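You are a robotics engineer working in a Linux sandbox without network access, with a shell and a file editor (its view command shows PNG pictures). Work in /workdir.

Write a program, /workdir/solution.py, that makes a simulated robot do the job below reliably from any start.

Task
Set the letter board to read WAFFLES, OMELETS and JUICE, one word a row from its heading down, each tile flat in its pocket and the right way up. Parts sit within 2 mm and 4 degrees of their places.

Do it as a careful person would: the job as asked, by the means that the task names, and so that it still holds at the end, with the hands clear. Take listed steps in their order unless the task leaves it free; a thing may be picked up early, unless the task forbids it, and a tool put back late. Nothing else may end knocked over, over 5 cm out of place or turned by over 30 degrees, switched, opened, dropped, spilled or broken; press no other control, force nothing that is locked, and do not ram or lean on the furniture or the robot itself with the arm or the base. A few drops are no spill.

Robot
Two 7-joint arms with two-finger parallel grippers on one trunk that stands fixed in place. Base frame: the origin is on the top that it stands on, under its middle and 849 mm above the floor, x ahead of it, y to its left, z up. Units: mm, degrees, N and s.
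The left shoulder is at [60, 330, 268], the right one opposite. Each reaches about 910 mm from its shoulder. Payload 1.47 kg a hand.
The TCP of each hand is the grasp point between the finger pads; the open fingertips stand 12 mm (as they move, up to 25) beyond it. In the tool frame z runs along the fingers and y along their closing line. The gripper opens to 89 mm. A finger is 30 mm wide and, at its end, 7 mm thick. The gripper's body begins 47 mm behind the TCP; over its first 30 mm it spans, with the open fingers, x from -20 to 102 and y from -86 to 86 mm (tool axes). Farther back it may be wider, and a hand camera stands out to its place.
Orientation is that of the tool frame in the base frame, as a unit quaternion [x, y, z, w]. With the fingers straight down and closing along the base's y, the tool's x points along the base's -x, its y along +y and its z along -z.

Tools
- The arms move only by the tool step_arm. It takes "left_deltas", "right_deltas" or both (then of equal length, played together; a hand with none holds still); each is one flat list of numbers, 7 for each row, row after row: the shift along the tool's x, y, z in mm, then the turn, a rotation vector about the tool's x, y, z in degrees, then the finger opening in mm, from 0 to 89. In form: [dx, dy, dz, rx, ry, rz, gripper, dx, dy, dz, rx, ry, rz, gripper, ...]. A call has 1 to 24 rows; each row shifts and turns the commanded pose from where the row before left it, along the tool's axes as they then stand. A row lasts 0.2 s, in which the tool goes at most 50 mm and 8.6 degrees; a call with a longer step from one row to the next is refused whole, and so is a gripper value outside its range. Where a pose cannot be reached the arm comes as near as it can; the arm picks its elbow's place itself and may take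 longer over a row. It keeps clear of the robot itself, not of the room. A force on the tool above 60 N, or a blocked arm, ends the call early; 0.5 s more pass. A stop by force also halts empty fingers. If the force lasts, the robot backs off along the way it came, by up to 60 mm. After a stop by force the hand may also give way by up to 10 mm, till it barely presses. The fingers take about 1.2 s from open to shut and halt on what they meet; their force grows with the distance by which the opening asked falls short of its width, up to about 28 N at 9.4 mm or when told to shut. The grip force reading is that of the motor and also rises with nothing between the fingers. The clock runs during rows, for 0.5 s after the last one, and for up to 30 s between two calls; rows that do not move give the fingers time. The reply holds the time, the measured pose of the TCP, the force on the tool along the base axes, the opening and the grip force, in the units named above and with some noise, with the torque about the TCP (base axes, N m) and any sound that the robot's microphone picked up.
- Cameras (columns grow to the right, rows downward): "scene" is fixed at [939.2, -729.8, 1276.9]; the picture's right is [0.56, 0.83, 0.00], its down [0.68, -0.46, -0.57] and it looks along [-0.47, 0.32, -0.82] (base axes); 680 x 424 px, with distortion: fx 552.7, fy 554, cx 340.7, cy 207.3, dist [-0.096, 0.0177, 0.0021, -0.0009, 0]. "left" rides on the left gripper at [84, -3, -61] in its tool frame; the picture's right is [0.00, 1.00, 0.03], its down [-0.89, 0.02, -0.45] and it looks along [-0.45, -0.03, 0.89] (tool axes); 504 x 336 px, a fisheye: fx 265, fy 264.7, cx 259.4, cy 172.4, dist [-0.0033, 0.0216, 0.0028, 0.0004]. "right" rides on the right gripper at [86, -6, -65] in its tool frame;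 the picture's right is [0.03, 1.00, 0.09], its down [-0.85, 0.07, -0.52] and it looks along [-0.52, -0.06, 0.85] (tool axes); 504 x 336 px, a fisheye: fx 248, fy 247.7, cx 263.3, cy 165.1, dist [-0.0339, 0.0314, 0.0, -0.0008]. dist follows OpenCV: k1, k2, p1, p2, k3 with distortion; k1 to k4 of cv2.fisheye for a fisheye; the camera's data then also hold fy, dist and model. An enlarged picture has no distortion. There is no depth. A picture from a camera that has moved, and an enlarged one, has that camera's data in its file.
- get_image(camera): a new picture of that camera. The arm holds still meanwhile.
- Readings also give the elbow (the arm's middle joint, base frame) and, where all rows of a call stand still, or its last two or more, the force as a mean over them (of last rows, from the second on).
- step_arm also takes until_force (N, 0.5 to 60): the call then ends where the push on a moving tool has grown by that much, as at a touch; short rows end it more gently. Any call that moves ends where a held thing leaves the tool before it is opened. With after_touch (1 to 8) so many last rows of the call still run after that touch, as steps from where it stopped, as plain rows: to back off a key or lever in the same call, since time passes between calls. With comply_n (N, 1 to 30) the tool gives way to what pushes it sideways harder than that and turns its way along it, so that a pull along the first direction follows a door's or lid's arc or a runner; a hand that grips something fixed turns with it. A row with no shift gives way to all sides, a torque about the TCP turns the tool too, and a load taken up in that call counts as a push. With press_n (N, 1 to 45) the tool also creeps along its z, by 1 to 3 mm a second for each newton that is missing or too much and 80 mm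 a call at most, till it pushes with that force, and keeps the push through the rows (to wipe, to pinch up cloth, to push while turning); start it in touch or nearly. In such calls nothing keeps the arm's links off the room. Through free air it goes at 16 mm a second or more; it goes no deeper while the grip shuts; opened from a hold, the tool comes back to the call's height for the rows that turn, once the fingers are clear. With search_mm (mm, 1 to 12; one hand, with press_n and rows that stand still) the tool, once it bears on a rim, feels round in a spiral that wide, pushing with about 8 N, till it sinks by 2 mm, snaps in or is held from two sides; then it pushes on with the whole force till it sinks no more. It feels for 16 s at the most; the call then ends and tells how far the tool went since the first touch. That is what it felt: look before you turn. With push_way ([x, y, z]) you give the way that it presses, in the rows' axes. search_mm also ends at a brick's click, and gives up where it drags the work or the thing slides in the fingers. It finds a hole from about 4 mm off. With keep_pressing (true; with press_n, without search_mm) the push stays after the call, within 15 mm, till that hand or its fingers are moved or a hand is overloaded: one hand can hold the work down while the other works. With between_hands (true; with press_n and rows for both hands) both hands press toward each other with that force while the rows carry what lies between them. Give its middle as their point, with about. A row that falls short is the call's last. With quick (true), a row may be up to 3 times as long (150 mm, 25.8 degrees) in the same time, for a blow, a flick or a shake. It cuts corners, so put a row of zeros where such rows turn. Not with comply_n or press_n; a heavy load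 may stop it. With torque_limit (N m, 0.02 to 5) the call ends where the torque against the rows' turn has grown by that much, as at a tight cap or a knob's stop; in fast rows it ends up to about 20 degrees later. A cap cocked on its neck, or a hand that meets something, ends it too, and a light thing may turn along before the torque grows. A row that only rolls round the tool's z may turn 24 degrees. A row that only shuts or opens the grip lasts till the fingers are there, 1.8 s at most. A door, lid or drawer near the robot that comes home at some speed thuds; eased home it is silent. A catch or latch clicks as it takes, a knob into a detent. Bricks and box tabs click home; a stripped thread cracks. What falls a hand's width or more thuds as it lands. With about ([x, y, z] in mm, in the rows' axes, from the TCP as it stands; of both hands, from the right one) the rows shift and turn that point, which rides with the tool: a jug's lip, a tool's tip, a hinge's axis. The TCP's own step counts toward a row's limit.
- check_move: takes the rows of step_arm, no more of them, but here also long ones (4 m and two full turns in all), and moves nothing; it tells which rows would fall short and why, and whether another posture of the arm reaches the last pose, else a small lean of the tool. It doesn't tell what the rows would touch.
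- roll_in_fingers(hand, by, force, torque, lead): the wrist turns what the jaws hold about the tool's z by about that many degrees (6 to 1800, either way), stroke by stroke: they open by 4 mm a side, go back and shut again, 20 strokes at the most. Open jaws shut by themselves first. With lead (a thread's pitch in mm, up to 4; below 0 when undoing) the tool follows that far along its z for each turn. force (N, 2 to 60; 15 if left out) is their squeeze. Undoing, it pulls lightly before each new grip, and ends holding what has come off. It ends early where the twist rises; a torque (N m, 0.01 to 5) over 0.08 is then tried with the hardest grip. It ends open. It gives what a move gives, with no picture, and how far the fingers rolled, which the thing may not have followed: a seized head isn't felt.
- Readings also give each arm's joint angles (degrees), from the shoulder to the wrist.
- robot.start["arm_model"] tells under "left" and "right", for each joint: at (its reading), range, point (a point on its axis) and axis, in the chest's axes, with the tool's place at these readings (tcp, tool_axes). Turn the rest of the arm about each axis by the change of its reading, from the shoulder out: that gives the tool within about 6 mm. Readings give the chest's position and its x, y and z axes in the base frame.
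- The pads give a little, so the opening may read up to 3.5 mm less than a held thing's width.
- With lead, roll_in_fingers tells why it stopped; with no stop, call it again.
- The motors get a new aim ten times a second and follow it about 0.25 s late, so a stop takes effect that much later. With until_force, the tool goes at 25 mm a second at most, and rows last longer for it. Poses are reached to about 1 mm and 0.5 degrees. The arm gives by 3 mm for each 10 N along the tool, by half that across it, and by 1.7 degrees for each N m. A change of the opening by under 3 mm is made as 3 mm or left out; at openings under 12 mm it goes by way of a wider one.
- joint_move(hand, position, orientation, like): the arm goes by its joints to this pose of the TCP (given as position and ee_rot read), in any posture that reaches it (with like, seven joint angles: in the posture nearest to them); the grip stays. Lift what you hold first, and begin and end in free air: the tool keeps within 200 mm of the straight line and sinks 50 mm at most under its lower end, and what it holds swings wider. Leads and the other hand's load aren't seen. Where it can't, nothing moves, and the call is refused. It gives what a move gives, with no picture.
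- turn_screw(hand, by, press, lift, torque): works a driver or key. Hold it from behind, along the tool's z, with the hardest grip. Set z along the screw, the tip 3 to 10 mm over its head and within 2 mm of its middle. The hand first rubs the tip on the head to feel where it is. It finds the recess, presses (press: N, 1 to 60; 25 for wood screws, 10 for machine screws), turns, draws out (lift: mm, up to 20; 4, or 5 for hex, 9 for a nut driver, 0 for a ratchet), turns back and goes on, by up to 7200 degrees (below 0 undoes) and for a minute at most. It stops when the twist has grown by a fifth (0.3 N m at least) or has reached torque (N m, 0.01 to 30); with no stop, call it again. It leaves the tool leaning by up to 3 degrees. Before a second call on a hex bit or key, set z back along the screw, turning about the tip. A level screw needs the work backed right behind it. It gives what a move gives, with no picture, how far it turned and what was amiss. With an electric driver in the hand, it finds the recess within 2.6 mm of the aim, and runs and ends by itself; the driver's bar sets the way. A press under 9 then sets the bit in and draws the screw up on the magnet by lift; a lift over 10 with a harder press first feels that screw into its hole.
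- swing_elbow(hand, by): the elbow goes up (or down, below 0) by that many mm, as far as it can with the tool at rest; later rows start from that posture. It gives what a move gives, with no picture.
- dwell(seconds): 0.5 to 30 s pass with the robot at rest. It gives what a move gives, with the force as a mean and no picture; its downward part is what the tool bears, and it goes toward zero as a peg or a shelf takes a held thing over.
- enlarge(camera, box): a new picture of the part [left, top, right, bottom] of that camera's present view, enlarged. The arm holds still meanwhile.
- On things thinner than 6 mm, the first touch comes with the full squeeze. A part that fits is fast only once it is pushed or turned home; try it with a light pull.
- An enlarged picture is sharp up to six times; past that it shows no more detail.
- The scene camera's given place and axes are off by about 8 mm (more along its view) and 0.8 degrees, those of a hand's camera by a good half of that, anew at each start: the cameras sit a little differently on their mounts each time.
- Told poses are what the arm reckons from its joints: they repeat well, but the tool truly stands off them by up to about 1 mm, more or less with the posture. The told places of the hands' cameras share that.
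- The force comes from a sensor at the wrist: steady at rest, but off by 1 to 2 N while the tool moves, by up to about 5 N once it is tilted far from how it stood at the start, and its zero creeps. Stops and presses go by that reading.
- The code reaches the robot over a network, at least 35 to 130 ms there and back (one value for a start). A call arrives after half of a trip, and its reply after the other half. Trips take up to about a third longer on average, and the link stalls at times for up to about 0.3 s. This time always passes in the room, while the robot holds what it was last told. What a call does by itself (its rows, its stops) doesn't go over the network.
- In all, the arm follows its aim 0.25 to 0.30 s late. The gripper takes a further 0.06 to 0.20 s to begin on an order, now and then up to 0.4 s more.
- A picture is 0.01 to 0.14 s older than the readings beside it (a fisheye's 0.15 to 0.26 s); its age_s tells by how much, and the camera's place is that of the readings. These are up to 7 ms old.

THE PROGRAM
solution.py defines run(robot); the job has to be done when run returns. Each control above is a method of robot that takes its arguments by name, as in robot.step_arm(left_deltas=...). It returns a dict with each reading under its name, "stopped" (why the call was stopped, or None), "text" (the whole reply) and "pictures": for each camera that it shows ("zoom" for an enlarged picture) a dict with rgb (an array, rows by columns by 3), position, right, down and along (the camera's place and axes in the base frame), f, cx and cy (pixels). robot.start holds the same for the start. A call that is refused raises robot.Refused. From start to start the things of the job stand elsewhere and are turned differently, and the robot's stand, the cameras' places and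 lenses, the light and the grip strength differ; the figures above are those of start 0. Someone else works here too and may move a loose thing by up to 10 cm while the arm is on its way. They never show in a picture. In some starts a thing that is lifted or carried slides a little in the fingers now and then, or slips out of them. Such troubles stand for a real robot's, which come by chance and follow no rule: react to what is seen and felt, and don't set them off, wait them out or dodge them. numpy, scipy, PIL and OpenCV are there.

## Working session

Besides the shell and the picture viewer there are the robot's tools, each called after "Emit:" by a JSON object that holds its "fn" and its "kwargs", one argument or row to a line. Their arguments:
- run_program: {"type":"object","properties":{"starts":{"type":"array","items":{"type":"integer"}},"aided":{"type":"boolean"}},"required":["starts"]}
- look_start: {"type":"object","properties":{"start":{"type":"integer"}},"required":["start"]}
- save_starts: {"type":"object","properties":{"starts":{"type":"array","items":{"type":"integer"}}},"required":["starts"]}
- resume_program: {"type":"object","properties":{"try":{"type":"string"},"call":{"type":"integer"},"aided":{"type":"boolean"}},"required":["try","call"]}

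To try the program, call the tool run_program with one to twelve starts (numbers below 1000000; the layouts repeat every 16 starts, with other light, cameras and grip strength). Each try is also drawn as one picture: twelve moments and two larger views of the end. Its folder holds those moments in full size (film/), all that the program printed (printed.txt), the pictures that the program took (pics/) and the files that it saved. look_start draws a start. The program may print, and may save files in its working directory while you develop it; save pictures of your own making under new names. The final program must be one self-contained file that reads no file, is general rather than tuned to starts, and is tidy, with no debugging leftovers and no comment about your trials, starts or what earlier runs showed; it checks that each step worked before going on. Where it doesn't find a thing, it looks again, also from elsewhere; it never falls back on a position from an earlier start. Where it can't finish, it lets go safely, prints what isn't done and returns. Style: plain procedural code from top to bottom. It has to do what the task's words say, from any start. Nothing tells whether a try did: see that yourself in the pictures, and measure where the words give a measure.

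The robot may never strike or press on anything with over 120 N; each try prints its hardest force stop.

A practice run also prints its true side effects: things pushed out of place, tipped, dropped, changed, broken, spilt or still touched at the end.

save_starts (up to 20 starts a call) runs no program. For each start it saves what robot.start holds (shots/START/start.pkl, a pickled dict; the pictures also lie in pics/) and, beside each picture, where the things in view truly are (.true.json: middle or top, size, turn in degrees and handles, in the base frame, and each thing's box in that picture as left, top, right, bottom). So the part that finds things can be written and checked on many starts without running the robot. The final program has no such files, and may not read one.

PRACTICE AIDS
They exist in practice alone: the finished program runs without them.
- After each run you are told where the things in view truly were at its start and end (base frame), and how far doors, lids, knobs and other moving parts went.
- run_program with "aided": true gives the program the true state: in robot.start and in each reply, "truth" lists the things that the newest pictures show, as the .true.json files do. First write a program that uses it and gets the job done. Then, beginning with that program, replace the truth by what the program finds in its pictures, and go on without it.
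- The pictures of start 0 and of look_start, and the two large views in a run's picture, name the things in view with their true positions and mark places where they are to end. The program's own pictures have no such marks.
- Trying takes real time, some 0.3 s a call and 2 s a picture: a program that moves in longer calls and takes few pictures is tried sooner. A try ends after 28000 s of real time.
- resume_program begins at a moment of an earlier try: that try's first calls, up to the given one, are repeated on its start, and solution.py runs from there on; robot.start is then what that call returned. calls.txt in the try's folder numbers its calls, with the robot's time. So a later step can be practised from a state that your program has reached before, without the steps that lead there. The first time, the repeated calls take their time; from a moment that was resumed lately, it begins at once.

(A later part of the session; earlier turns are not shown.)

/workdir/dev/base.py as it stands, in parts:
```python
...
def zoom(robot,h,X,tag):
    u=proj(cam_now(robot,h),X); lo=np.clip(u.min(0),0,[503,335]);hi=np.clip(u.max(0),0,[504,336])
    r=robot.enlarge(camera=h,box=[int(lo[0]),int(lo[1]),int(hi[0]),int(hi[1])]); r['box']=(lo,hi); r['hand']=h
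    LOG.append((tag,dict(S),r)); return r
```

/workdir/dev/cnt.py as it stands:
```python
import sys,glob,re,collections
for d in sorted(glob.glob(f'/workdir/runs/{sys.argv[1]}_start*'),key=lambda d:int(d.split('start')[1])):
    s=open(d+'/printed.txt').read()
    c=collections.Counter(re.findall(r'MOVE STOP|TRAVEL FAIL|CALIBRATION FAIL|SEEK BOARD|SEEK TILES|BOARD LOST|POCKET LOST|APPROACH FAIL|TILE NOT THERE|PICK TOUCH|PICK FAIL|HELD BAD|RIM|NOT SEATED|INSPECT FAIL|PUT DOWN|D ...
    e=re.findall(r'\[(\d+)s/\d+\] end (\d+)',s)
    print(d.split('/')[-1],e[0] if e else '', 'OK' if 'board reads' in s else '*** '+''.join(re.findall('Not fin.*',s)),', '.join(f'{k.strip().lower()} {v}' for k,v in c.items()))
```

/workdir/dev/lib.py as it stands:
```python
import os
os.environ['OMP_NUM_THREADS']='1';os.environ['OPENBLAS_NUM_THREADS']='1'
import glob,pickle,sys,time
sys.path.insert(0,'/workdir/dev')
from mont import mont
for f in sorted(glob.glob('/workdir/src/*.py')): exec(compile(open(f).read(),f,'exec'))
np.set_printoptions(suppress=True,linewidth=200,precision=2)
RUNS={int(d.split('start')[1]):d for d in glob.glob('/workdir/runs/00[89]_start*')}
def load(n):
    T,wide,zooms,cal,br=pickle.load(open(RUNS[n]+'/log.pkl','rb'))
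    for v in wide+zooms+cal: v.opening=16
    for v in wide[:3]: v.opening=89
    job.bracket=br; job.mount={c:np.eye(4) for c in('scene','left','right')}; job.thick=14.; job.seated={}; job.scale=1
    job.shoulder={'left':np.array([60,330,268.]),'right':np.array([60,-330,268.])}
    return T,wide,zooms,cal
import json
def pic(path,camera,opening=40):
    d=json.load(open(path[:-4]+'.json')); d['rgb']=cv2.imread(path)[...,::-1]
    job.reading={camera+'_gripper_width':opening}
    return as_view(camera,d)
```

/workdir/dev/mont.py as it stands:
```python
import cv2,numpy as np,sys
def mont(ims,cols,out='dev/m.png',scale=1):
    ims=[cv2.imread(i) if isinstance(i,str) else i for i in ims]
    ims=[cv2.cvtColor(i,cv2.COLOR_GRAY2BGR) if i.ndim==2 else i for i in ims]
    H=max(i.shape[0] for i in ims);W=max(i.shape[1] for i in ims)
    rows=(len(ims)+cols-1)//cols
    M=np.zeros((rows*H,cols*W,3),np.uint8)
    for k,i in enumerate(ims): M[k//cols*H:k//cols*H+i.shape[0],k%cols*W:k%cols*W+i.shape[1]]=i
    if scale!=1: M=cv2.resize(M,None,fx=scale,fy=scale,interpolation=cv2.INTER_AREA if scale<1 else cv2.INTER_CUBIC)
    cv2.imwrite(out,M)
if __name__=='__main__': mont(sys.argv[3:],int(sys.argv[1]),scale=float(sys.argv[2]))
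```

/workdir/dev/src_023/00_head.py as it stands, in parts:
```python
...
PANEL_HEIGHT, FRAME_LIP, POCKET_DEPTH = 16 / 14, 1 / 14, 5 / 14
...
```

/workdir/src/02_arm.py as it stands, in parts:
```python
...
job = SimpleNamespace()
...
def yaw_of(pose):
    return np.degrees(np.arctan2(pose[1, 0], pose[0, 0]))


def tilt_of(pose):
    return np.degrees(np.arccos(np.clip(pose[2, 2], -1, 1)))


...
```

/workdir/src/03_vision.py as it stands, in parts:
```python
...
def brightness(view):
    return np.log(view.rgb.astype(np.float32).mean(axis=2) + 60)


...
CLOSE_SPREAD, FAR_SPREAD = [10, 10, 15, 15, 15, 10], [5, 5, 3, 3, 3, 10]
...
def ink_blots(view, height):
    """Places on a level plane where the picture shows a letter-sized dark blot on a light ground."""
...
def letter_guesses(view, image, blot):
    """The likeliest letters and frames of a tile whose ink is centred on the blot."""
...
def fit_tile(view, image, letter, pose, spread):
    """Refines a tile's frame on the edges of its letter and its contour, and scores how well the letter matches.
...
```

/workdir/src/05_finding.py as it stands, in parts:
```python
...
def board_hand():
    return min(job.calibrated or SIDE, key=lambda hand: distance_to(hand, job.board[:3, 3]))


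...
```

Emit:
{"fn": "run_program", "kwargs": {
  "starts": [2000,2001,2002,2003,3008,3009,3010,3011,2010,2005,2007,2014]
}}

```text
start 2000: the program ran to its end; ended at 957 s after 708 calls; force stops 0; side effects: none; picture: runs/024_start2000/film.png
truly, at the start (base frame, mm): letter board middle [337.0, -108.0, 0.0], turned 91.0 degrees; letter tile middle [415.0, 162.0, -2.0], turned 78.0 degrees; letter tile middle [335.0, -439.0, -2.0], turned 163.0 degrees; letter tile middle [249.0, -385.0, -2.0], turned 176.0 degrees; letter tile middle [323.0, -323.0, -2.0], turned 89.0 degrees; letter tile middle [458.0, -334.0, -2.0], turned -39.0 degrees; letter tile middle [331.0, 211.0, -2.0], turned -159.0 degrees; letter tile middle [416.0, -507.0, -2.0], turned 11.0 degrees; letter tile middle [444.0, -431.0, -2.0], turned 164.0 degrees; letter tile middle [338.0, 96.0, -2.0], turned 178.0 degrees; letter tile middle [390.0, -357.0, -2.0], turned -12.0 degrees; letter tile middle [194.0, 120.0, -2.0], turned -167.0 degrees; letter tile middle [224.0, 217.0, -2.0], turned 119.0 degrees; letter tile middle [565.0, -390.0, -2.0], turned 25.0 degrees; letter tile middle [514.0, 146.0, -2.0], turned 98.0 degrees; letter tile middle [506.0, 75.0, -2.0], turned 164.0 degrees
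truly, at the end (base frame, mm): letter board middle [333.0, -113.0, 0.0], turned 90.0 degrees; letter tile middle [292.0, -241.0, 9.0], turned 91.0 degrees; letter tile middle [291.0, -199.0, 9.0], turned 91.0 degrees; letter tile middle [291.0, -114.0, 9.0], turned 90.0 degrees; letter tile middle [291.0, -156.0, 9.0], turned 91.0 degrees; letter tile middle [349.0, -113.0, 9.0], turned 90.0 degrees; letter tile middle [348.0, -70.0, 9.0], turned 90.0 degrees; letter tile middle [347.0, 16.0, 9.0], turned 90.0 degrees; letter tile middle [350.0, -240.0, 9.0], turned 90.0 degrees; letter tile middle [349.0, -198.0, 9.0], turned 91.0 degrees; letter tile middle [349.0, -156.0, 9.0], turned 91.0 degrees; letter tile middle [290.0, -70.0, 9.0], turned 90.0 degrees; letter tile middle [289.0, -28.0, 9.0], turned 90.0 degrees; letter tile middle [348.0, -27.0, 9.0], turned 91.0 degrees; letter tile middle [289.0, 14.0, 9.0], turned 90.0 degrees; letter tile middle [408.0, -197.0, 9.0], turned 91.0 degrees

start 2001: the program ran to its end; ended at 1009 s after 772 calls; force stops 0; side effects: none; picture: runs/024_start2001/film.png
truly, at the start (base frame, mm): letter board middle [368.0, -51.0, 0.0], turned 99.0 degrees; letter tile middle [171.0, -261.0, -2.0], turned -127.0 degrees; letter tile middle [381.0, -392.0, -2.0], turned 170.0 degrees; letter tile middle [624.0, 151.0, -2.0], turned -120.0 degrees; letter tile middle [640.0, -343.0, -2.0], turned -75.0 degrees; letter tile middle [466.0, -263.0, -2.0], turned -74.0 degrees; letter tile middle [459.0, 313.0, -2.0], turned -76.0 degrees; letter tile middle [106.0, 238.0, -2.0], turned -104.0 degrees; letter tile middle [196.0, 200.0, -2.0], turned 23.0 degrees; letter tile middle [438.0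, 459.0, -2.0], turned 102.0 degrees; letter tile middle [363.0, -297.0, -2.0], turned 122.0 degrees; letter tile middle [546.0, -327.0, -2.0], turned -158.0 degrees; letter tile middle [254.0, 335.0, -2.0], turned -61.0 degrees; letter tile middle [609.0, -260.0, -2.0], turned 27.0 degrees; letter tile middle [163.0, -7.0, -2.0], turned -175.0 degrees; letter tile middle [472.0, 220.0, -2.0], turned 98.0 degrees
truly, at the end (base frame, mm): letter board middle [368.0, -51.0, 0.0], turned 99.0 degrees; letter tile middle [344.0, -205.0, 10.0], turned 100.0 degrees; letter tile middle [336.0, -155.0, 10.0], turned 99.0 degrees; letter tile middle [320.0, -59.0, 10.0], turned 99.0 degrees; letter tile middle [328.0, -107.0, 10.0], turned 99.0 degrees; letter tile middle [312.0, -10.0, 10.0], turned 99.0 degrees; letter tile middle [436.0, 61.0, 10.0], turned 99.0 degrees; letter tile middle [362.0, 98.0, 10.0], turned 99.0 degrees; letter tile middle [410.0, -193.0, 10.0], turned 99.0 degrees; letter tile middle [402.0, -145.0, 10.0], turned 99.0 degrees; letter tile middle [304.0, 38.0, 10.0], turned 99.0 degrees; letter tile middle [386.0, -48.0, 10.0], turned 99.0 degrees; letter tile middle [394.0, -96.0, 10.0], turned 99.0 degrees; letter tile middle [370.0, 49.0, 10.0], turned 99.0 degrees; letter tile middle [295.0, 87.0, 10.0], turned 99.0 degrees; letter tile middle [468.0, -133.0, 10.0], turned 99.0 degrees

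start 2002: the program ran to its end; ended at 874 s after 713 calls; force stops 0; side effects: none; picture: runs/024_start2002/film.png
truly, at the start (base frame, mm): letter board middle [379.0, 217.0, 3.0], turned -101.0 degrees; letter tile middle [133.0, 460.0, 2.0], turned -51.0 degrees; letter tile middle [191.0, -44.0, 2.0], turned 68.0 degrees; letter tile middle [107.0, 143.0, 2.0], turned -21.0 degrees; letter tile middle [492.0, -37.0, 2.0], turned -89.0 degrees; letter tile middle [106.0, 40.0, 2.0], turned 72.0 degrees; letter tile middle [442.0, 500.0, 2.0], turned -2.0 degrees; letter tile middle [215.0, 442.0, 2.0], turned -75.0 degrees; letter tile middle [577.0, 281.0, 2.0], turned -22.0 degrees; letter tile middle [308.0, -162.0, 2.0], turned 35.0 degrees; letter tile middle [312.0, 542.0, 2.0], turned -13.0 degrees; letter tile middle [447.0, -127.0, 2.0], turned -119.0 degrees; letter tile middle [251.0, -212.0, 2.0], turned -86.0 degrees; letter tile middle [338.0, 438.0, 2.0], turned 167.0 degrees; letter tile middle [385.0, 523.0, 2.0], turned 2.0 degrees; letter tile middle [300.0, -9.0, 2.0], turned -35.0 degrees
truly, at the end (base frame, mm): letter board middle [376.0, 219.0, 3.0], turned -103.0 degrees; letter tile middle [448.0, 340.0, 12.0], turned -103.0 degrees; letter tile middle [438.0, 296.0, 12.0], turned -103.0 degrees; letter tile middle [419.0, 210.0, 12.0], turned -103.0 degrees; letter tile middle [429.0, 253.0, 12.0], turned -103.0 degrees; letter tile middle [409.0, 166.0, 12.0], turned -103.0 degrees; letter tile middle [351.0, 180.0, 12.0], turned -103.0 degrees; letter tile middle [331.0, 93.0, 12.0], turned -103.0 degrees; letter tile middle [389.0, 353.0, 12.0], turned -103.0 degrees; letter tile middle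 [379.0, 309.0, 12.0], turned -103.0 degrees; letter tile middle [370.0, 266.0, 12.0], turned -103.0 degrees; letter tile middle [360.0, 223.0, 12.0], turned -103.0 degrees; letter tile middle [282.0, 150.0, 12.0], turned -103.0 degrees; letter tile middle [340.0, 137.0, 12.0], turned -102.0 degrees; letter tile middle [390.0, 80.0, 12.0], turned -103.0 degrees; letter tile middle [321.0, 322.0, 12.0], turned -103.0 degrees

start 2003: the program ran to its end; ended at 917 s after 722 calls; force stops 0; side effects: none; picture: runs/024_start2003/film.png
truly, at the start (base frame, mm): letter board middle [399.0, 1.0, 6.0], turned 90.0 degrees; letter tile middle [526.0, -408.0, 4.0], turned 83.0 degrees; letter tile middle [422.0, 348.0, 4.0], turned -146.0 degrees; letter tile middle [683.0, -245.0, 4.0], turned 83.0 degrees; letter tile middle [354.0, 433.0, 4.0], turned 11.0 degrees; letter tile middle [294.0, 304.0, 4.0], turned -64.0 degrees; letter tile middle [386.0, -211.0, 4.0], turned 93.0 degrees; letter tile middle [402.0, 227.0, 4.0], turned -54.0 degrees; letter tile middle [384.0, -387.0, 4.0], turned -144.0 degrees; letter tile middle [269.0, -266.0, 4.0], turned -78.0 degrees; letter tile middle [622.0, 320.0, 4.0], turned 142.0 degrees; letter tile middle [555.0, -280.0, 4.0], turned -79.0 degrees; letter tile middle [220.0, 198.0, 4.0], turned 53.0 degrees; letter tile middle [401.0, -299.0, 4.0], turned 8.0 degrees; letter tile middle [465.0, -232.0, 4.0], turned -27.0 degrees; letter tile middle [535.0, 313.0, 4.0], turned 46.0 degrees
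truly, at the end (base frame, mm): letter board middle [399.0, 1.0, 6.0], turned 90.0 degrees; letter tile middle [354.0, -133.0, 17.0], turned 90.0 degrees; letter tile middle [354.0, -88.0, 17.0], turned 90.0 degrees; letter tile middle [354.0, -44.0, 17.0], turned 90.0 degrees; letter tile middle [354.0, 1.0, 17.0], turned 90.0 degrees; letter tile middle [354.0, 46.0, 17.0], turned 90.0 degrees; letter tile middle [416.0, -44.0, 17.0], turned 90.0 degrees; letter tile middle [354.0, 136.0, 17.0], turned 90.0 degrees; letter tile middle [415.0, -134.0, 17.0], turned 90.0 degrees; letter tile middle [416.0, -89.0, 17.0], turned 90.0 degrees; letter tile middle [476.0, 91.0, 17.0], turned 90.0 degrees; letter tile middle [415.0, 1.0, 17.0], turned 90.0 degrees; letter tile middle [354.0, 91.0, 17.0], turned 90.0 degrees; letter tile middle [415.0, 91.0, 17.0], turned 90.0 degrees; letter tile middle [415.0, 135.0, 17.0], turned 90.0 degrees; letter tile middle [477.0, -89.0, 17.0], turned 90.0 degrees

start 3008: the program ran to its end; ended at 900 s after 725 calls; force stops 0; side effects: none; picture: runs/024_start3008/film.png
truly, at the start (base frame, mm): letter board middle [337.0, -108.0, 0.0], turned 91.0 degrees; letter tile middle [415.0, 162.0, -2.0], turned 78.0 degrees; letter tile middle [335.0, -439.0, -2.0], turned 163.0 degrees; letter tile middle [249.0, -385.0, -2.0], turned 176.0 degrees; letter tile middle [323.0, -323.0, -2.0], turned 89.0 degrees; letter tile middle [458.0, -334.0, -2.0], turned -39.0 degrees; letter tile middle [331.0, 211.0, -2.0], turned -159.0 degrees; letter tile middle [416.0, -507.0, -2.0], turned 11.0 degrees; letter tile middle [444.0, -431.0, -2.0], turned 164.0 degrees; letter tile middle [338.0, 96.0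, -2.0], turned 178.0 degrees; letter tile middle [390.0, -357.0, -2.0], turned -12.0 degrees; letter tile middle [194.0, 120.0, -2.0], turned -167.0 degrees; letter tile middle [224.0, 217.0, -2.0], turned 119.0 degrees; letter tile middle [565.0, -390.0, -2.0], turned 25.0 degrees; letter tile middle [514.0, 146.0, -2.0], turned 98.0 degrees; letter tile middle [506.0, 75.0, -2.0], turned 164.0 degrees
truly, at the end (base frame, mm): letter board middle [337.0, -108.0, 0.0], turned 91.0 degrees; letter tile middle [296.0, -237.0, 9.0], turned 91.0 degrees; letter tile middle [296.0, -194.0, 9.0], turned 91.0 degrees; letter tile middle [295.0, -108.0, 9.0], turned 91.0 degrees; letter tile middle [295.0, -151.0, 9.0], turned 91.0 degrees; letter tile middle [293.0, -66.0, 9.0], turned 90.0 degrees; letter tile middle [294.0, -23.0, 9.0], turned 91.0 degrees; letter tile middle [351.0, 21.0, 9.0], turned 90.0 degrees; letter tile middle [354.0, -236.0, 9.0], turned 91.0 degrees; letter tile middle [354.0, -193.0, 9.0], turned 91.0 degrees; letter tile middle [352.0, -65.0, 9.0], turned 91.0 degrees; letter tile middle [353.0, -108.0, 9.0], turned 92.0 degrees; letter tile middle [352.0, -150.0, 9.0], turned 91.0 degrees; letter tile middle [352.0, -22.0, 9.0], turned 90.0 degrees; letter tile middle [293.0, 20.0, 9.0], turned 90.0 degrees; letter tile middle [412.0, -192.0, 9.0], turned 91.0 degrees

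start 3009: the program ran to its end; ended at 1094 s after 803 calls; force stops 0; side effects: none; picture: runs/024_start3009/film.png
truly, at the start (base frame, mm): letter board middle [368.0, -51.0, 0.0], turned 99.0 degrees; letter tile middle [171.0, -261.0, -2.0], turned -127.0 degrees; letter tile middle [381.0, -392.0, -2.0], turned 170.0 degrees; letter tile middle [624.0, 151.0, -2.0], turned -120.0 degrees; letter tile middle [640.0, -343.0, -2.0], turned -75.0 degrees; letter tile middle [466.0, -263.0, -2.0], turned -74.0 degrees; letter tile middle [459.0, 313.0, -2.0], turned -76.0 degrees; letter tile middle [106.0, 238.0, -2.0], turned -104.0 degrees; letter tile middle [196.0, 200.0, -2.0], turned 23.0 degrees; letter tile middle [438.0, 459.0, -2.0], turned 102.0 degrees; letter tile middle [363.0, -297.0, -2.0], turned 122.0 degrees; letter tile middle [546.0, -327.0, -2.0], turned -158.0 degrees; letter tile middle [254.0, 335.0, -2.0], turned -61.0 degrees; letter tile middle [609.0, -260.0, -2.0], turned 27.0 degrees; letter tile middle [163.0, -7.0, -2.0], turned -175.0 degrees; letter tile middle [472.0, 220.0, -2.0], turned 98.0 degrees
truly, at the end (base frame, mm): letter board middle [368.0, -51.0, 0.0], turned 99.0 degrees; letter tile middle [344.0, -205.0, 10.0], turned 100.0 degrees; letter tile middle [336.0, -156.0, 10.0], turned 99.0 degrees; letter tile middle [327.0, -108.0, 10.0], turned 99.0 degrees; letter tile middle [320.0, -59.0, 10.0], turned 100.0 degrees; letter tile middle [312.0, -10.0, 10.0], turned 99.0 degrees; letter tile middle [394.0, -97.0, 10.0], turned 99.0 degrees; letter tile middle [362.0, 98.0, 10.0], turned 99.0 degrees; letter tile middle [410.0, -194.0, 10.0], turned 99.0 degrees; letter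 tile middle [402.0, -145.0, 10.0], turned 100.0 degrees; letter tile middle [303.0, 39.0, 10.0], turned 99.0 degrees; letter tile middle [386.0, -48.0, 10.0], turned 99.0 degrees; letter tile middle [378.0, 1.0, 10.0], turned 99.0 degrees; letter tile middle [370.0, 49.0, 10.0], turned 99.0 degrees; letter tile middle [296.0, 87.0, 10.0], turned 99.0 degrees; letter tile middle [468.0, -134.0, 10.0], turned 99.0 degrees

start 3010: the program ran to its end; ended at 975 s after 733 calls; force stops 0; side effects: none; picture: runs/024_start3010/film.png
truly, at the start (base frame, mm): letter board middle [379.0, 217.0, 3.0], turned -101.0 degrees; letter tile middle [133.0, 460.0, 2.0], turned -51.0 degrees; letter tile middle [191.0, -44.0, 2.0], turned 68.0 degrees; letter tile middle [107.0, 143.0, 2.0], turned -21.0 degrees; letter tile middle [492.0, -37.0, 2.0], turned -89.0 degrees; letter tile middle [106.0, 40.0, 2.0], turned 72.0 degrees; letter tile middle [442.0, 500.0, 2.0], turned -2.0 degrees; letter tile middle [215.0, 442.0, 2.0], turned -75.0 degrees; letter tile middle [577.0, 281.0, 2.0], turned -22.0 degrees; letter tile middle [308.0, -162.0, 2.0], turned 35.0 degrees; letter tile middle [312.0, 542.0, 2.0], turned -13.0 degrees; letter tile middle [447.0, -127.0, 2.0], turned -119.0 degrees; letter tile middle [251.0, -212.0, 2.0], turned -86.0 degrees; letter tile middle [338.0, 438.0, 2.0], turned 167.0 degrees; letter tile middle [385.0, 523.0, 2.0], turned 2.0 degrees; letter tile middle [300.0, -9.0, 2.0], turned -35.0 degrees
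truly, at the end (base frame, mm): letter board middle [310.0, 205.0, 3.0], turned -98.0 degrees; letter tile middle [374.0, 330.0, 12.0], turned -98.0 degrees; letter tile middle [368.0, 286.0, 12.0], turned -98.0 degrees; letter tile middle [355.0, 198.0, 12.0], turned -98.0 degrees; letter tile middle [361.0, 242.0, 12.0], turned -99.0 degrees; letter tile middle [347.0, 154.0, 12.0], turned -98.0 degrees; letter tile middle [301.0, 251.0, 12.0], turned -98.0 degrees; letter tile middle [276.0, 75.0, 12.0], turned -98.0 degrees; letter tile middle [314.0, 338.0, 12.0], turned -98.0 degrees; letter tile middle [307.0, 294.0, 12.0], turned -98.0 degrees; letter tile middle [289.0, 164.0, 12.0], turned -98.0 degrees; letter tile middle [295.0, 207.0, 12.0], turned -97.0 degrees; letter tile middle [222.0, 128.0, 12.0], turned -98.0 degrees; letter tile middle [282.0, 119.0, 12.0], turned -99.0 degrees; letter tile middle [335.0, 67.0, 12.0], turned -99.0 degrees; letter tile middle [248.0, 304.0, 12.0], turned -99.0 degrees

start 3011: the program ran to its end; ended at 920 s after 740 calls; force stops 0; side effects: none; picture: runs/024_start3011/film.png
truly, at the start (base frame, mm): letter board middle [399.0, 1.0, 6.0], turned 90.0 degrees; letter tile middle [526.0, -408.0, 4.0], turned 83.0 degrees; letter tile middle [422.0, 348.0, 4.0], turned -146.0 degrees; letter tile middle [683.0, -245.0, 4.0], turned 83.0 degrees; letter tile middle [354.0, 433.0, 4.0], turned 11.0 degrees; letter tile middle [294.0, 304.0, 4.0], turned -64.0 degrees; letter tile middle [386.0, -211.0, 4.0], turned 93.0 degrees; letter tile middle [402.0, 227.0, 4.0], turned -54.0 degrees; letter tile middle [384.0, -387.0, 4.0], turned -144.0 degrees; letter tile middle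 [269.0, -266.0, 4.0], turned -78.0 degrees; letter tile middle [622.0, 320.0, 4.0], turned 142.0 degrees; letter tile middle [555.0, -280.0, 4.0], turned -79.0 degrees; letter tile middle [220.0, 198.0, 4.0], turned 53.0 degrees; letter tile middle [401.0, -299.0, 4.0], turned 8.0 degrees; letter tile middle [465.0, -232.0, 4.0], turned -27.0 degrees; letter tile middle [535.0, 313.0, 4.0], turned 46.0 degrees
truly, at the end (base frame, mm): letter board middle [399.0, 1.0, 6.0], turned 90.0 degrees; letter tile middle [354.0, -133.0, 17.0], turned 90.0 degrees; letter tile middle [354.0, -89.0, 17.0], turned 90.0 degrees; letter tile middle [354.0, -44.0, 17.0], turned 90.0 degrees; letter tile middle [354.0, 1.0, 17.0], turned 90.0 degrees; letter tile middle [354.0, 46.0, 17.0], turned 90.0 degrees; letter tile middle [415.0, 46.0, 17.0], turned 90.0 degrees; letter tile middle [354.0, 136.0, 17.0], turned 90.0 degrees; letter tile middle [415.0, -133.0, 17.0], turned 90.0 degrees; letter tile middle [415.0, -89.0, 17.0], turned 90.0 degrees; letter tile middle [476.0, 91.0, 17.0], turned 90.0 degrees; letter tile middle [415.0, 1.0, 17.0], turned 90.0 degrees; letter tile middle [415.0, -43.0, 17.0], turned 90.0 degrees; letter tile middle [415.0, 91.0, 17.0], turned 90.0 degrees; letter tile middle [415.0, 136.0, 17.0], turned 90.0 degrees; letter tile middle [476.0, -89.0, 17.0], turned 90.0 degrees

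start 2010: the program ran to its end; ended at 881 s after 709 calls; force stops 0; side effects: none; picture: runs/024_start2010/film.png
truly, at the start (base frame, mm): letter board middle [315.0, 397.0, 5.0], turned -78.0 degrees; letter tile middle [213.0, 662.0, 4.0], turned -170.0 degrees; letter tile middle [123.0, 444.0, 4.0], turned -150.0 degrees; letter tile middle [548.0, 242.0, 4.0], turned -58.0 degrees; letter tile middle [111.0, 564.0, 4.0], turned -26.0 degrees; letter tile middle [344.0, 160.0, 4.0], turned 90.0 degrees; letter tile middle [286.0, 601.0, 4.0], turned -55.0 degrees; letter tile middle [48.0, 591.0, 4.0], turned -54.0 degrees; letter tile middle [108.0, 244.0, 4.0], turned -155.0 degrees; letter tile middle [366.0, 599.0, 4.0], turned 0.0 degrees; letter tile middle [114.0, 682.0, 4.0], turned -152.0 degrees; letter tile middle [504.0, 318.0, 4.0], turned -44.0 degrees; letter tile middle [417.0, 196.0, 4.0], turned -70.0 degrees; letter tile middle [231.0, 109.0, 4.0], turned -75.0 degrees; letter tile middle [173.0, 596.0, 4.0], turned -58.0 degrees; letter tile middle [289.0, 665.0, 4.0], turned 166.0 degrees
truly, at the end (base frame, mm): letter board middle [315.0, 395.0, 5.0], turned -77.0 degrees; letter tile middle [328.0, 516.0, 13.0], turned -77.0 degrees; letter tile middle [336.0, 479.0, 13.0], turned -78.0 degrees; letter tile middle [344.0, 441.0, 13.0], turned -78.0 degrees; letter tile middle [352.0, 404.0, 13.0], turned -76.0 degrees; letter tile middle [302.0, 392.0, 13.0], turned -77.0 degrees; letter tile middle [293.0, 430.0, 13.0], turned -77.0 degrees; letter tile middle [378.0, 291.0, 13.0], turned -77.0 degrees; letter tile middle [277.0, 505.0, 13.0], turned -77.0 degrees; letter tile middle [285.0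, 467.0, 13.0], turned -77.0 degrees; letter tile middle [310.0, 354.0, 13.0], turned -77.0 degrees; letter tile middle [361.0, 366.0, 13.0], turned -78.0 degrees; letter tile middle [369.0, 329.0, 13.0], turned -77.0 degrees; letter tile middle [318.0, 317.0, 13.0], turned -77.0 degrees; letter tile middle [327.0, 280.0, 13.0], turned -77.0 degrees; letter tile middle [234.0, 456.0, 13.0], turned -77.0 degrees

start 2005: the program ran to its end; ended at 1011 s after 712 calls; force stops 0; side effects: none; picture: runs/024_start2005/film.png
truly, at the start (base frame, mm): letter board middle [278.0, -21.0, 1.0], turned 83.0 degrees; letter tile middle [345.0, -290.0, 0.0], turned -29.0 degrees; letter tile middle [654.0, -275.0, 0.0], turned -70.0 degrees; letter tile middle [234.0, -265.0, 0.0], turned -13.0 degrees; letter tile middle [213.0, -335.0, 0.0], turned -119.0 degrees; letter tile middle [292.0, 358.0, 0.0], turned -50.0 degrees; letter tile middle [478.0, 273.0, 0.0], turned -51.0 degrees; letter tile middle [408.0, -344.0, 0.0], turned -43.0 degrees; letter tile middle [286.0, 196.0, 0.0], turned 153.0 degrees; letter tile middle [381.0, -235.0, 0.0], turned 105.0 degrees; letter tile middle [312.0, -228.0, 0.0], turned 108.0 degrees; letter tile middle [157.0, -260.0, 0.0], turned 172.0 degrees; letter tile middle [451.0, -148.0, 0.0], turned -14.0 degrees; letter tile middle [321.0, 268.0, 0.0], turned -153.0 degrees; letter tile middle [444.0, 442.0, 0.0], turned -146.0 degrees; letter tile middle [185.0, 331.0, 0.0], turned 63.0 degrees
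truly, at the end (base frame, mm): letter board middle [276.0, -19.0, 1.0], turned 83.0 degrees; letter tile middle [222.0, -134.0, 10.0], turned 83.0 degrees; letter tile middle [227.0, -94.0, 10.0], turned 83.0 degrees; letter tile middle [231.0, -54.0, 10.0], turned 82.0 degrees; letter tile middle [236.0, -14.0, 10.0], turned 83.0 degrees; letter tile middle [242.0, 26.0, 10.0], turned 83.0 degrees; letter tile middle [354.0, 52.0, 10.0], turned 83.0 degrees; letter tile middle [305.0, 98.0, 10.0], turned 84.0 degrees; letter tile middle [275.0, -141.0, 10.0], turned 83.0 degrees; letter tile middle [280.0, -100.0, 10.0], turned 83.0 degrees; letter tile middle [285.0, -61.0, 10.0], turned 83.0 degrees; letter tile middle [290.0, -21.0, 10.0], turned 83.0 degrees; letter tile middle [246.0, 65.0, 10.0], turned 83.0 degrees; letter tile middle [300.0, 58.0, 10.0], turned 83.0 degrees; letter tile middle [251.0, 105.0, 10.0], turned 83.0 degrees; letter tile middle [334.0, -107.0, 10.0], turned 83.0 degrees

start 2007: the program ran to its end; ended at 1092 s after 881 calls; force stops 0; side effects: none; picture: runs/024_start2007/film.png
truly, at the start (base frame, mm): letter board middle [367.0, 6.0, 5.0], turned -86.0 degrees; letter tile middle [351.0, 198.0, 3.0], turned -85.0 degrees; letter tile middle [194.0, 298.0, 3.0], turned 180.0 degrees; letter tile middle [223.0, 221.0, 3.0], turned 5.0 degrees; letter tile middle [402.0, 374.0, 3.0], turned -68.0 degrees; letter tile middle [43.0, 235.0, 3.0], turned 23.0 degrees; letter tile middle [146.0, 206.0, 3.0], turned -10.0 degrees; letter tile middle [380.0, -343.0, 3.0], turned 11.0 degrees; letter tile middle [328.0, -241.0, 3.0], turned 48.0 degrees; letter tile middle [154.0, 365.0, 3.0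], turned -17.0 degrees; letter tile middle [398.0, 297.0, 3.0], turned -63.0 degrees; letter tile middle [290.0, -368.0, 3.0], turned 119.0 degrees; letter tile middle [560.0, 178.0, 3.0], turned -133.0 degrees; letter tile middle [333.0, -467.0, 3.0], turned -107.0 degrees; letter tile middle [589.0, -318.0, 3.0], turned -67.0 degrees; letter tile middle [428.0, -431.0, 3.0], turned -9.0 degrees
truly, at the end (base frame, mm): letter board middle [367.0, 6.0, 5.0], turned -86.0 degrees; letter tile middle [401.0, 130.0, 15.0], turned -86.0 degrees; letter tile middle [403.0, 89.0, 15.0], turned -86.0 degrees; letter tile middle [406.0, 49.0, 15.0], turned -86.0 degrees; letter tile middle [408.0, 8.0, 15.0], turned -86.0 degrees; letter tile middle [353.0, 4.0, 15.0], turned -86.0 degrees; letter tile middle [303.0, -80.0, 15.0], turned -87.0 degrees; letter tile middle [361.0, -116.0, 15.0], turned -86.0 degrees; letter tile middle [346.0, 126.0, 15.0], turned -86.0 degrees; letter tile middle [348.0, 86.0, 15.0], turned -86.0 degrees; letter tile middle [351.0, 45.0, 15.0], turned -86.0 degrees; letter tile middle [411.0, -32.0, 15.0], turned -87.0 degrees; letter tile middle [356.0, -36.0, 15.0], turned -86.0 degrees; letter tile middle [358.0, -77.0, 15.0], turned -86.0 degrees; letter tile middle [416.0, -113.0, 15.0], turned -86.0 degrees; letter tile middle [293.0, 82.0, 15.0], turned -86.0 degrees

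start 2014: the program ran to its end; ended at 1002 s after 771 calls; force stops 0; side effects: none; picture: runs/024_start2014/film.png
truly, at the start (base frame, mm): letter board middle [339.0, 68.0, 4.0], turned 10.0 degrees; letter tile middle [563.0, -103.0, 3.0], turned 64.0 degrees; letter tile middle [133.0, -155.0, 3.0], turned -63.0 degrees; letter tile middle [627.0, 215.0, 3.0], turned 17.0 degrees; letter tile middle [744.0, 25.0, 3.0], turned -53.0 degrees; letter tile middle [109.0, -225.0, 3.0], turned 57.0 degrees; letter tile middle [140.0, 41.0, 3.0], turned 157.0 degrees; letter tile middle [641.0, -76.0, 3.0], turned 118.0 degrees; letter tile middle [296.0, -191.0, 3.0], turned 71.0 degrees; letter tile middle [558.0, -19.0, 3.0], turned 24.0 degrees; letter tile middle [283.0, -128.0, 3.0], turned -71.0 degrees; letter tile middle [544.0, 121.0, 3.0], turned -68.0 degrees; letter tile middle [91.0, -18.0, 3.0], turned 25.0 degrees; letter tile middle [380.0, 229.0, 3.0], turned 37.0 degrees; letter tile middle [634.0, 16.0, 3.0], turned 149.0 degrees; letter tile middle [6.0, -78.0, 3.0], turned 91.0 degrees
truly, at the end (base frame, mm): letter board middle [339.0, 68.0, 4.0], turned 10.0 degrees; letter tile middle [211.0, 86.0, 14.0], turned 10.0 degrees; letter tile middle [252.0, 94.0, 14.0], turned 10.0 degrees; letter tile middle [292.0, 101.0, 14.0], turned 10.0 degrees; letter tile middle [332.0, 108.0, 14.0], turned 10.0 degrees; letter tile middle [342.0, 54.0, 14.0], turned 10.0 degrees; letter tile middle [302.0, 46.0, 14.0], turned 10.0 degrees; letter tile middle [463.0, 76.0, 14.0], turned 10.0 degrees; letter tile middle [221.0, 31.0, 14.0], turned 10.0 degrees; letter tile middle [261.0, 39.0, 14.0], turned 10.0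 degrees; letter tile middle [412.0, 122.0, 14.0], turned 10.0 degrees; letter tile middle [371.0, 116.0, 14.0], turned 10.0 degrees; letter tile middle [382.0, 61.0, 14.0], turned 10.0 degrees; letter tile middle [422.0, 68.0, 14.0], turned 10.0 degrees; letter tile middle [453.0, 130.0, 14.0], turned 10.0 degrees; letter tile middle [271.0, -16.0, 14.0], turned 10.0 degrees
```

```bash
cd /workdir && python dev/cnt.py 024; grep -c "board reads" runs/024_*/printed.txt | tr '\n' ' '; grep -E "NOT SUNK|NOT SEATED|INSPECT FAIL|DROPPED|PICK|HELD BAD|APPROACH" runs/024_*/printed.txt | cut -c5-170
cat > dev/ends.py <<'E'
import sys,glob,cv2,re
sys.path.insert(0,'/workdir/dev')
from mont import mont
ims=[]
for d in sorted(glob.glob(f'/workdir/runs/{sys.argv[1]}_start*')):
    im=cv2.imread(d+'/film.png'); print(d,im.shape)
E
python dev/ends.py 024 | head -2
```

```text
024_start2000 ('956', '19') OK elbow 4, rim 5, search 5, move stop 1, pick touch 1, pick fail 1, put down 1
024_start2001 ('1009', '19') OK elbow 8, pocket lost 1, travel fail 1, lifted 1, put down 1
024_start2002 ('874', '19') OK travel fail 1, elbow 4, rim 1, search 1, not seated 1, inspect fail 1, tile not there 1, aim fail 1
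024_start2003 ('917', '19') OK elbow 3
024_start2005 ('1011', '19') OK calibration fail 1, lifted 1, seek board 1, elbow 6, rim 6, search 6, pocket lost 2
024_start2007 ('1092', '19') OK elbow 6, move stop 1, pick touch 1, pick fail 1, tile not there 2, aim fail 2, travel fail 4, seek tiles 2, put down 2, not seated 1, inspect fail 1
024_start2010 ('881', '19') OK rim 6, search 6, elbow 5, move stop 1, travel fail 5, put down 2
024_start2014 ('1002', '19') OK move stop 1, travel fail 1, dropped 1, seek tiles 2, tile not there 1, aim fail 1, lifted 4, put down 2, elbow 3
024_start3008 ('900', '19') OK elbow 3, rim 3, search 2, tile not there 2, pick fail 1, seek tiles 2, dropped 1, not sunk 1, aim fail 1, put down 1
024_start3009 ('1094', '19') OK elbow 12, held bad 1, put down 2, pocket lost 1, travel fail 1, tile not there 1, aim fail 1, seek tiles 1, lifted 1
024_start3010 ('975', '19') OK board lost 1, calibration fail 1, lifted 1, seek board 1, elbow 7, rim 5, search 5, pocket lost 1, travel fail 1
024_start3011 ('920', '19') OK move stop 2, travel fail 1, dropped 2, seek tiles 2, elbow 6
runs/024_start2000/printed.txt:1 runs/024_start2001/printed.txt:1 runs/024_start2002/printed.txt:1 runs/024_start2003/printed.txt:1 runs/024_start2005/printed.txt:1 runs/024_start2007/printed.txt:1 runs/024_start2010/printed.txt:1 runs/024_start2014/printed.txt:1 runs/024_start3008/printed.txt:1 runs/024_start3009/printed.txt:1 runs/024_start3010/printed.txt:1 runs/024_start3011/printed.txt:1 /024_start2000/printed.txt:[586s/834]   PICK TOUCH [-0.37  0.02 47.07 -0.11  0.    0.  ] [0.4, -0.9, -0.1]
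/024_start2000/printed.txt:[589s/838] PICK FAIL F 51.7
/024_start2002/printed.txt:[390s/621]   NOT SEATED 12 T 0.991 [-2.25 -6.87  0.91  0.11 -0.13 -1.03] tries 1 side 179
/024_start2002/printed.txt:[390s/621] INSPECT FAIL 12
/024_start2007/printed.txt:[837s/1093]   PICK TOUCH [ 3.63 -1.53 19.43 -0.04 -0.06 -0.05] [0.2, 1.2, 0.5]
/024_start2007/printed.txt:[841s/1096] PICK FAIL M 49.6
/024_start2007/printed.txt:[1070s/1358]   NOT SEATED 16 I 0.994 [  -1.88   -0.43   -1.06    8.13   -1.93 -178.8 ] tries 1 side 32
/024_start2007/printed.txt:[1070s/1358] INSPECT FAIL 16
/024_start2014/printed.txt:[573s/827] DROPPED A [175.7 -39.   61.4]
/024_start3008/printed.txt:[307s/547] PICK FAIL M 52.0
/024_start3008/printed.txt:[434s/693] DROPPED E [ 354.2 -149.2   41.3]
/024_start3008/printed.txt:[434s/693]   NOT SUNK
/024_start3009/printed.txt:[831s/1011]   HELD BAD [0. 0. 0. 0. 0. 0.] 35.6
/024_start3011/printed.txt:[204s/393] DROPPED C [476.7  19.5  64. ]
/024_start3011/printed.txt:[513s/723] DROPPED A [357.1 -85.7  65.5]
/workdir/runs/024_start2000 (1000, 1280, 3)
/workdir/runs/024_start2001 (1000, 1280, 3)
```

View /workdir/runs/024_start2000/film.png

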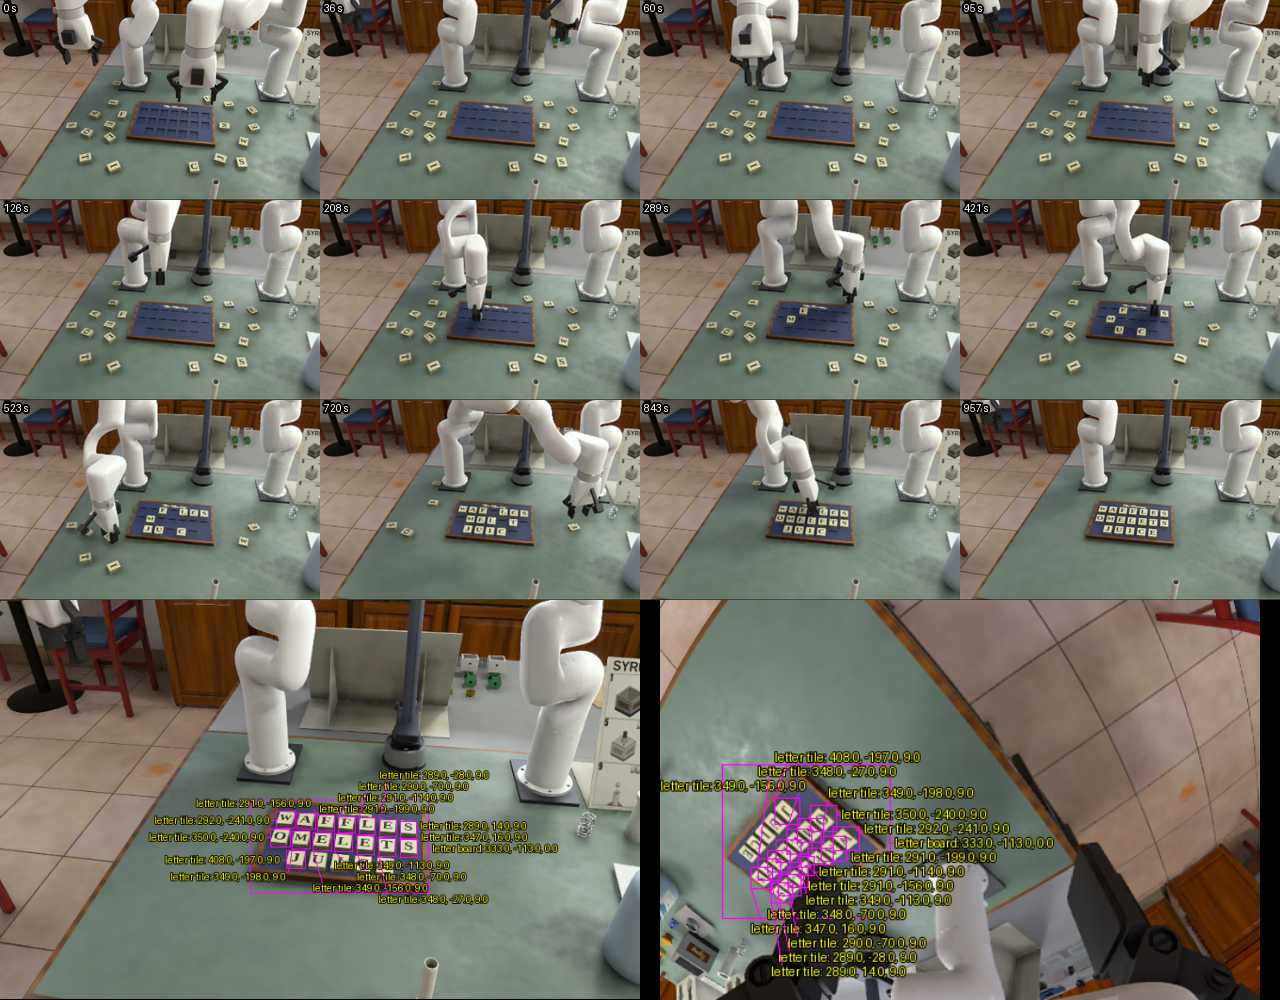

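```bash
cd /workdir && grep -n enlarge runs/024_start2007/calls.txt | tail -9; ls runs/024_start2007/pics/*zoom.png | sort -t/ -k4 -n | tail -9; tail -12 runs/024_start2007/printed.txt | cut -c1-150; awk -F'[][s]' '$2>=810 && $2<=880' runs/024_start3009/printed.txt | cut -c1-200; awk -F'[][s]' '$2>=410 && $2<=480' runs/024_start3008/printed.txt | cut -c1-200
```

```text
841:841 1041.0 s enlarge
847:847 1049.6 s enlarge
852:852 1058.0 s enlarge
856:856 1062.4 s enlarge
860:860 1066.5 s enlarge
864:864 1070.5 s enlarge
868:868 1074.5 s enlarge
872:872 1078.5 s enlarge
876:876 1082.4 s enlarge
runs/024_start2007/pics/896_zoom.png
runs/024_start2007/pics/903_zoom.png
runs/024_start2007/pics/908_zoom.png
runs/024_start2007/pics/912_zoom.png
runs/024_start2007/pics/916_zoom.png
runs/024_start2007/pics/920_zoom.png
runs/024_start2007/pics/924_zoom.png
runs/024_start2007/pics/928_zoom.png
runs/024_start2007/pics/932_zoom.png
[1058s/1346]   board 0.95 112 [ 0.88  0.29 -1.13 -0.03 -0.12  0.12]
[1058s/1346] find board [367.82   5.14  13.5    0.     0.   -86.34]
[1062s/1350]   seated 10 L 0.983 [ 0.17  0.32  1.38 -0.07 -0.04 -0.02] tries 1 side 38
[1066s/1354]   seated 9 E 0.98 [ 0.2   0.31  1.12 -0.04  0.02  0.02] tries 1 side 42
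[1070s/1358]   NOT SEATED 16 I 0.994 [  -1.88   -0.43   -1.06    8.13   -1.93 -178.8 ] tries 1 side 32
[1070s/1358] INSPECT FAIL 16
[1074s/1362]   seated 8 M 0.973 [-0.11  0.52  1.44 -0.02  0.06  0.18] tries 1 side 46
[1078s/1366]   seated 5 E 0.982 [ 0.09 -0.15  1.38 -0.    0.04 -0.18] tries 1 side 38
[1082s/1370]   seated 14 J 0.982 [-0.89  0.04  1.09 -0.18 -0.17  0.12] tries 1 side 39
The board reads WAFFLES, OMELETS, JUICE
[1092s/1376] end 19 148 checks
                                                                                                                                                      
[816s/995] take M [437.3 458.7   6.4   0.    0.  101.5] left grip [  0.   0.  14. -90.  -0.   0.] 36 42 pocket 8 cost 71 nope 0 [-25.   2.   6. 143.  -0.  35.  -7.]
[831s/1011]   HELD BAD [0. 0. 0. 0. 0. 0.] 35.6
[844s/1024] PUT DOWN left [319.8  199.5   76.    27.66  -0.     0.  ]
[852s/1031] take M [319.9 199.5   7.1   0.    0.  117.7] left grip [ 0.  0. 13.  0. -0.  0.] 45 58 pocket 8 cost 10 nope 0 [-10. -22.  41. 163.  24.  37. 127.]
[865s/1046]   held [ 0.32 -0.47 -0.25  0.05 -0.31 -0.09] 44.8
[865s/1047]   board 0.75 106 [ 0.88  1.13  0.1  -0.11 -0.04  0.07]
[865s/1047]   pocket 0.92 37 [-0.17 -0.13 -0.05 -0.   -0.   -0.03]
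[876s/1060]   insert dz 0.57 drift [-0.1 -0.1 -0. ]  [ -0.37   0.35 -11.39   0.48  -0.1   -0.06]
[880s/1065]   seated 8 M 0.988 [-0.38  0.24  0.06 -0.02 -0.07 -0.  ] tries 4 side 0
[411s/667] take E [224.  216.7   6.    0.    0.  119.1] right grip [  0.   0.  15. 180.  -0.   0.] 39 52 pocket 9 cost 10 nope 0 [ 69.  30.   4. 103.  -3.  47. 137.]
[423s/681]   held [-0.26  0.18 -2.95 -0.06  0.11  0.01] 38.8
[423s/682]   board 0.86 458 [ 0.1   0.24  0.   -0.07  0.13 -0.05]
[423s/682]   pocket 0.91 67 [ 0.02  0.02 -0.06  0.    0.    0.01]
[434s/693]   insert dz 6.82 drift [1.4 0.9 0. ] RIM [ 0.9  -1.44 -4.4  -0.06 -0.05 -0.07]
[434s/693] DROPPED E [ 354.2 -149.2   41.3]
[434s/693]   NOT SUNK
[440s/708] SEEK TILES E ->  [('E', array([ 100., -410.,    6.,    0.,    0.,  179.])), ('E', array([ 391., -357.,    8.,    0.,    0.,  -12.])), ('E', array([ 353., -151.,   18.,    0.,    0.,   91.])
[445s/711]  elbow 67 -> 34 [56.0, -409.0, 554.8] [38.1, -380.9, 561.1] [ 0.2 -0.2  0.1  0.   0.   0. ] [ 49. -20. -18. 143.  -7.  57.  -2.] None
[450s/715] TILE NOT THERE E [ 352.95 -150.72   17.76    0.      0.     90.77]
[450s/715] AIM FAIL E
[457s/722] take E [ 390.4 -356.8    6.4    0.     0.   -12.2] right grip [ 0.  0. 15.  0. -0.  0.] 39 52 pocket 11 cost 10 nope 0 [ 26. -12. -32. 156. -11.  34.  16.]
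[470s/736]   held [ 0.06 -0.25 -0.31 -0.12 -0.23 -0.04] 38.8
[470s/737]   board 0.85 351 [-0.34 -0.74  0.45  0.13 -0.05  0.06]
[470s/737]   pocket 0.87 47 [ 0.05  0.08 -0.1  -0.   -0.   -0.01]
[479s/747]   insert dz 0.61 drift [ 0.1 -0.1 -0. ]  [ -0.23  -0.17 -10.62   0.37   0.09   0.07]
```

```bash
cd /workdir && grep -n enlarge runs/024_start3009/calls.txt | awk '$2>825 && $2<835'; grep -c -E "enlarge|get_image" runs/024_start3009/calls.txt; python - <<'E'
import sys,glob,re; sys.path.insert(0,'dev')
from mont import mont
import cv2
def picfor(d,t):
    calls=[l.split() for l in open(d+'/calls.txt') if 'enlarge' in l]
    files=sorted(glob.glob(d+'/pics/*zoom.png'),key=lambda f:int(f.split('/')[-1].split('_')[0]))
    calls=calls[-len(files):]
    i=min(range(len(calls)),key=lambda i:abs(float(calls[i][1])-t)); print(len(calls),len(files),calls[i],files[i]); return cv2.imread(files[i])
mont([picfor('runs/024_start3009',831),picfor('runs/024_start2007',1070)],2,'/tmp/m.png',1)
E
```

```text
618:618 831.1 s enlarge
193
181 181 ['618', '831.1', 's', 'enlarge'] runs/024_start3009/pics/670_zoom.png
201 201 ['864', '1070.5', 's', 'enlarge'] runs/024_start2007/pics/920_zoom.png
```

View /tmp/m.png

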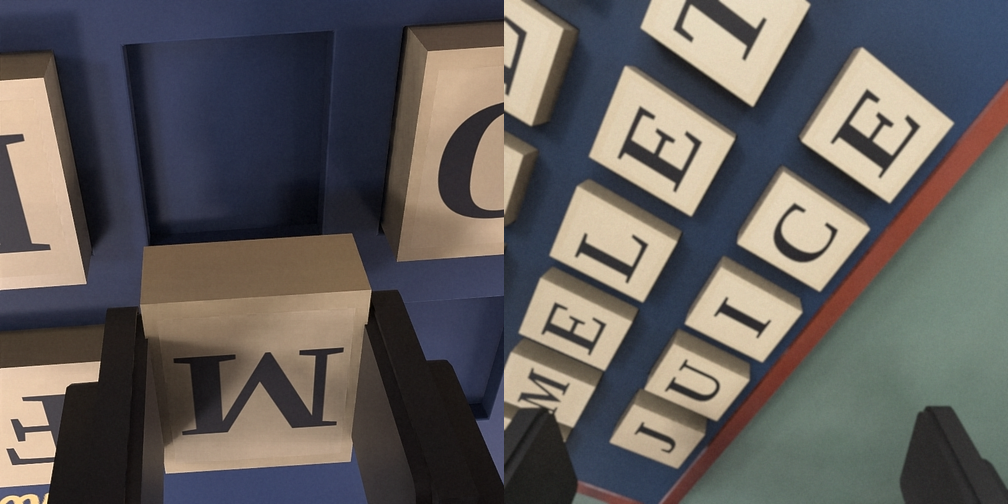

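```bash
cd /workdir && cat > dev/ifit.py <<'E'
from lib import *
def picfor(d,t):
    calls=[l.split() for l in open(d+'/calls.txt') if 'enlarge' in l]
    files=sorted(glob.glob(d+'/pics/*zoom.png'),key=lambda f:int(f.split('/')[-1].split('_')[0]))
    i=min(range(len(calls)),key=lambda i:abs(float(calls[i][1])-t)); return files[i]
def _d(D): return np.r_[D[:3,3],Rotation.from_matrix(D[:3,:3]).as_rotvec(degrees=True)]
for d,t,op in (('024_start2007',1070,89),('023_start103',1197,16),('023_start104',1057,16)):
    d='/workdir/runs/'+d
    L=pickle.load(open(d+'/log.pkl','rb')); S=[l for l in L if l[0]=='survey'][0][1]; vars(job).update(S)
    hand=board_hand(); v=pic(picfor(d,t),hand,op); im=brightness(v); h=job.board[2,3]+(1-POCKET_DEPTH)*job.thick
    print(d,hand,h)
    for blot in ink_blots(v,h):
        for letter,pose in letter_guesses(v,im,blot):
            if letter=='I':
                f=fit_tile(v,im,letter,pose,CLOSE_SPREAD)
                if f.match>.9:
                    g=fit_tile(v,im,letter,f.pose,CLOSE_SPREAD)
                    print(pose[:3,3],round(yaw_of(pose)),'->',f.pose[:3,3],round(yaw_of(f.pose),1),round(tilt_of(f.pose),1),round(f.match,4),round(f.offset,2),round(f.zoom,1),'again',round(tilt_of(g.pose),1))
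E
cd dev && python ifit.py
```

```text
/workdir/runs/024_start2007 left 23.715358372699697
[292.39  81.99  23.53] 90 -> [290.64  87.55  17.8 ] 95.4 8.2 0.9028 0.0 2.1 again 8.0
[292.15  81.74  23.53] -90 -> [290.8   85.72  19.21] -85.0 6.0 0.9082 0.06 2.1 again 9.1
[297.83   1.83  23.53] 96 -> [297.57   2.31  22.81] 94.3 2.7 0.9904 0.02 2.5 again 4.1
[297.62   1.55  23.53] -84 -> [296.65   2.99  20.84] -83.7 6.7 0.9944 0.17 2.5 again 5.9
/workdir/runs/023_start103 left 23.616268718456606
[296.86   2.02  23.43] 96 -> [296.67   2.21  22.89] 94.3 3.7 0.9938 0.09 2.4 again 3.8
[296.65   1.74  23.43] -84 -> [296.64   1.75  23.55] -86.6 0.3 0.9884 0.25 2.4 again 0.2
/workdir/runs/023_start104 left 24.00769813634532
[289.52  43.43  23.8 ] -96 -> [286.79  46.55  17.22] -95.9 7.1 0.9945 0.13 2.4 again 5.8
[289.82  43.69  23.8 ] 84 -> [288.82  44.95  21.2 ] 81.7 1.8 0.9914 0.16 2.4 again 2.7
[303.03 133.41  23.8 ] 78 -> [301.31 138.6   18.06] 82.9 7.8 0.9076 0.19 1.9 again 9.1
[302.7  133.19  23.8 ] -102 -> [301.41 136.87  19.47] -98.8 7.0 0.907 0.21 1.9 again 9.5
```

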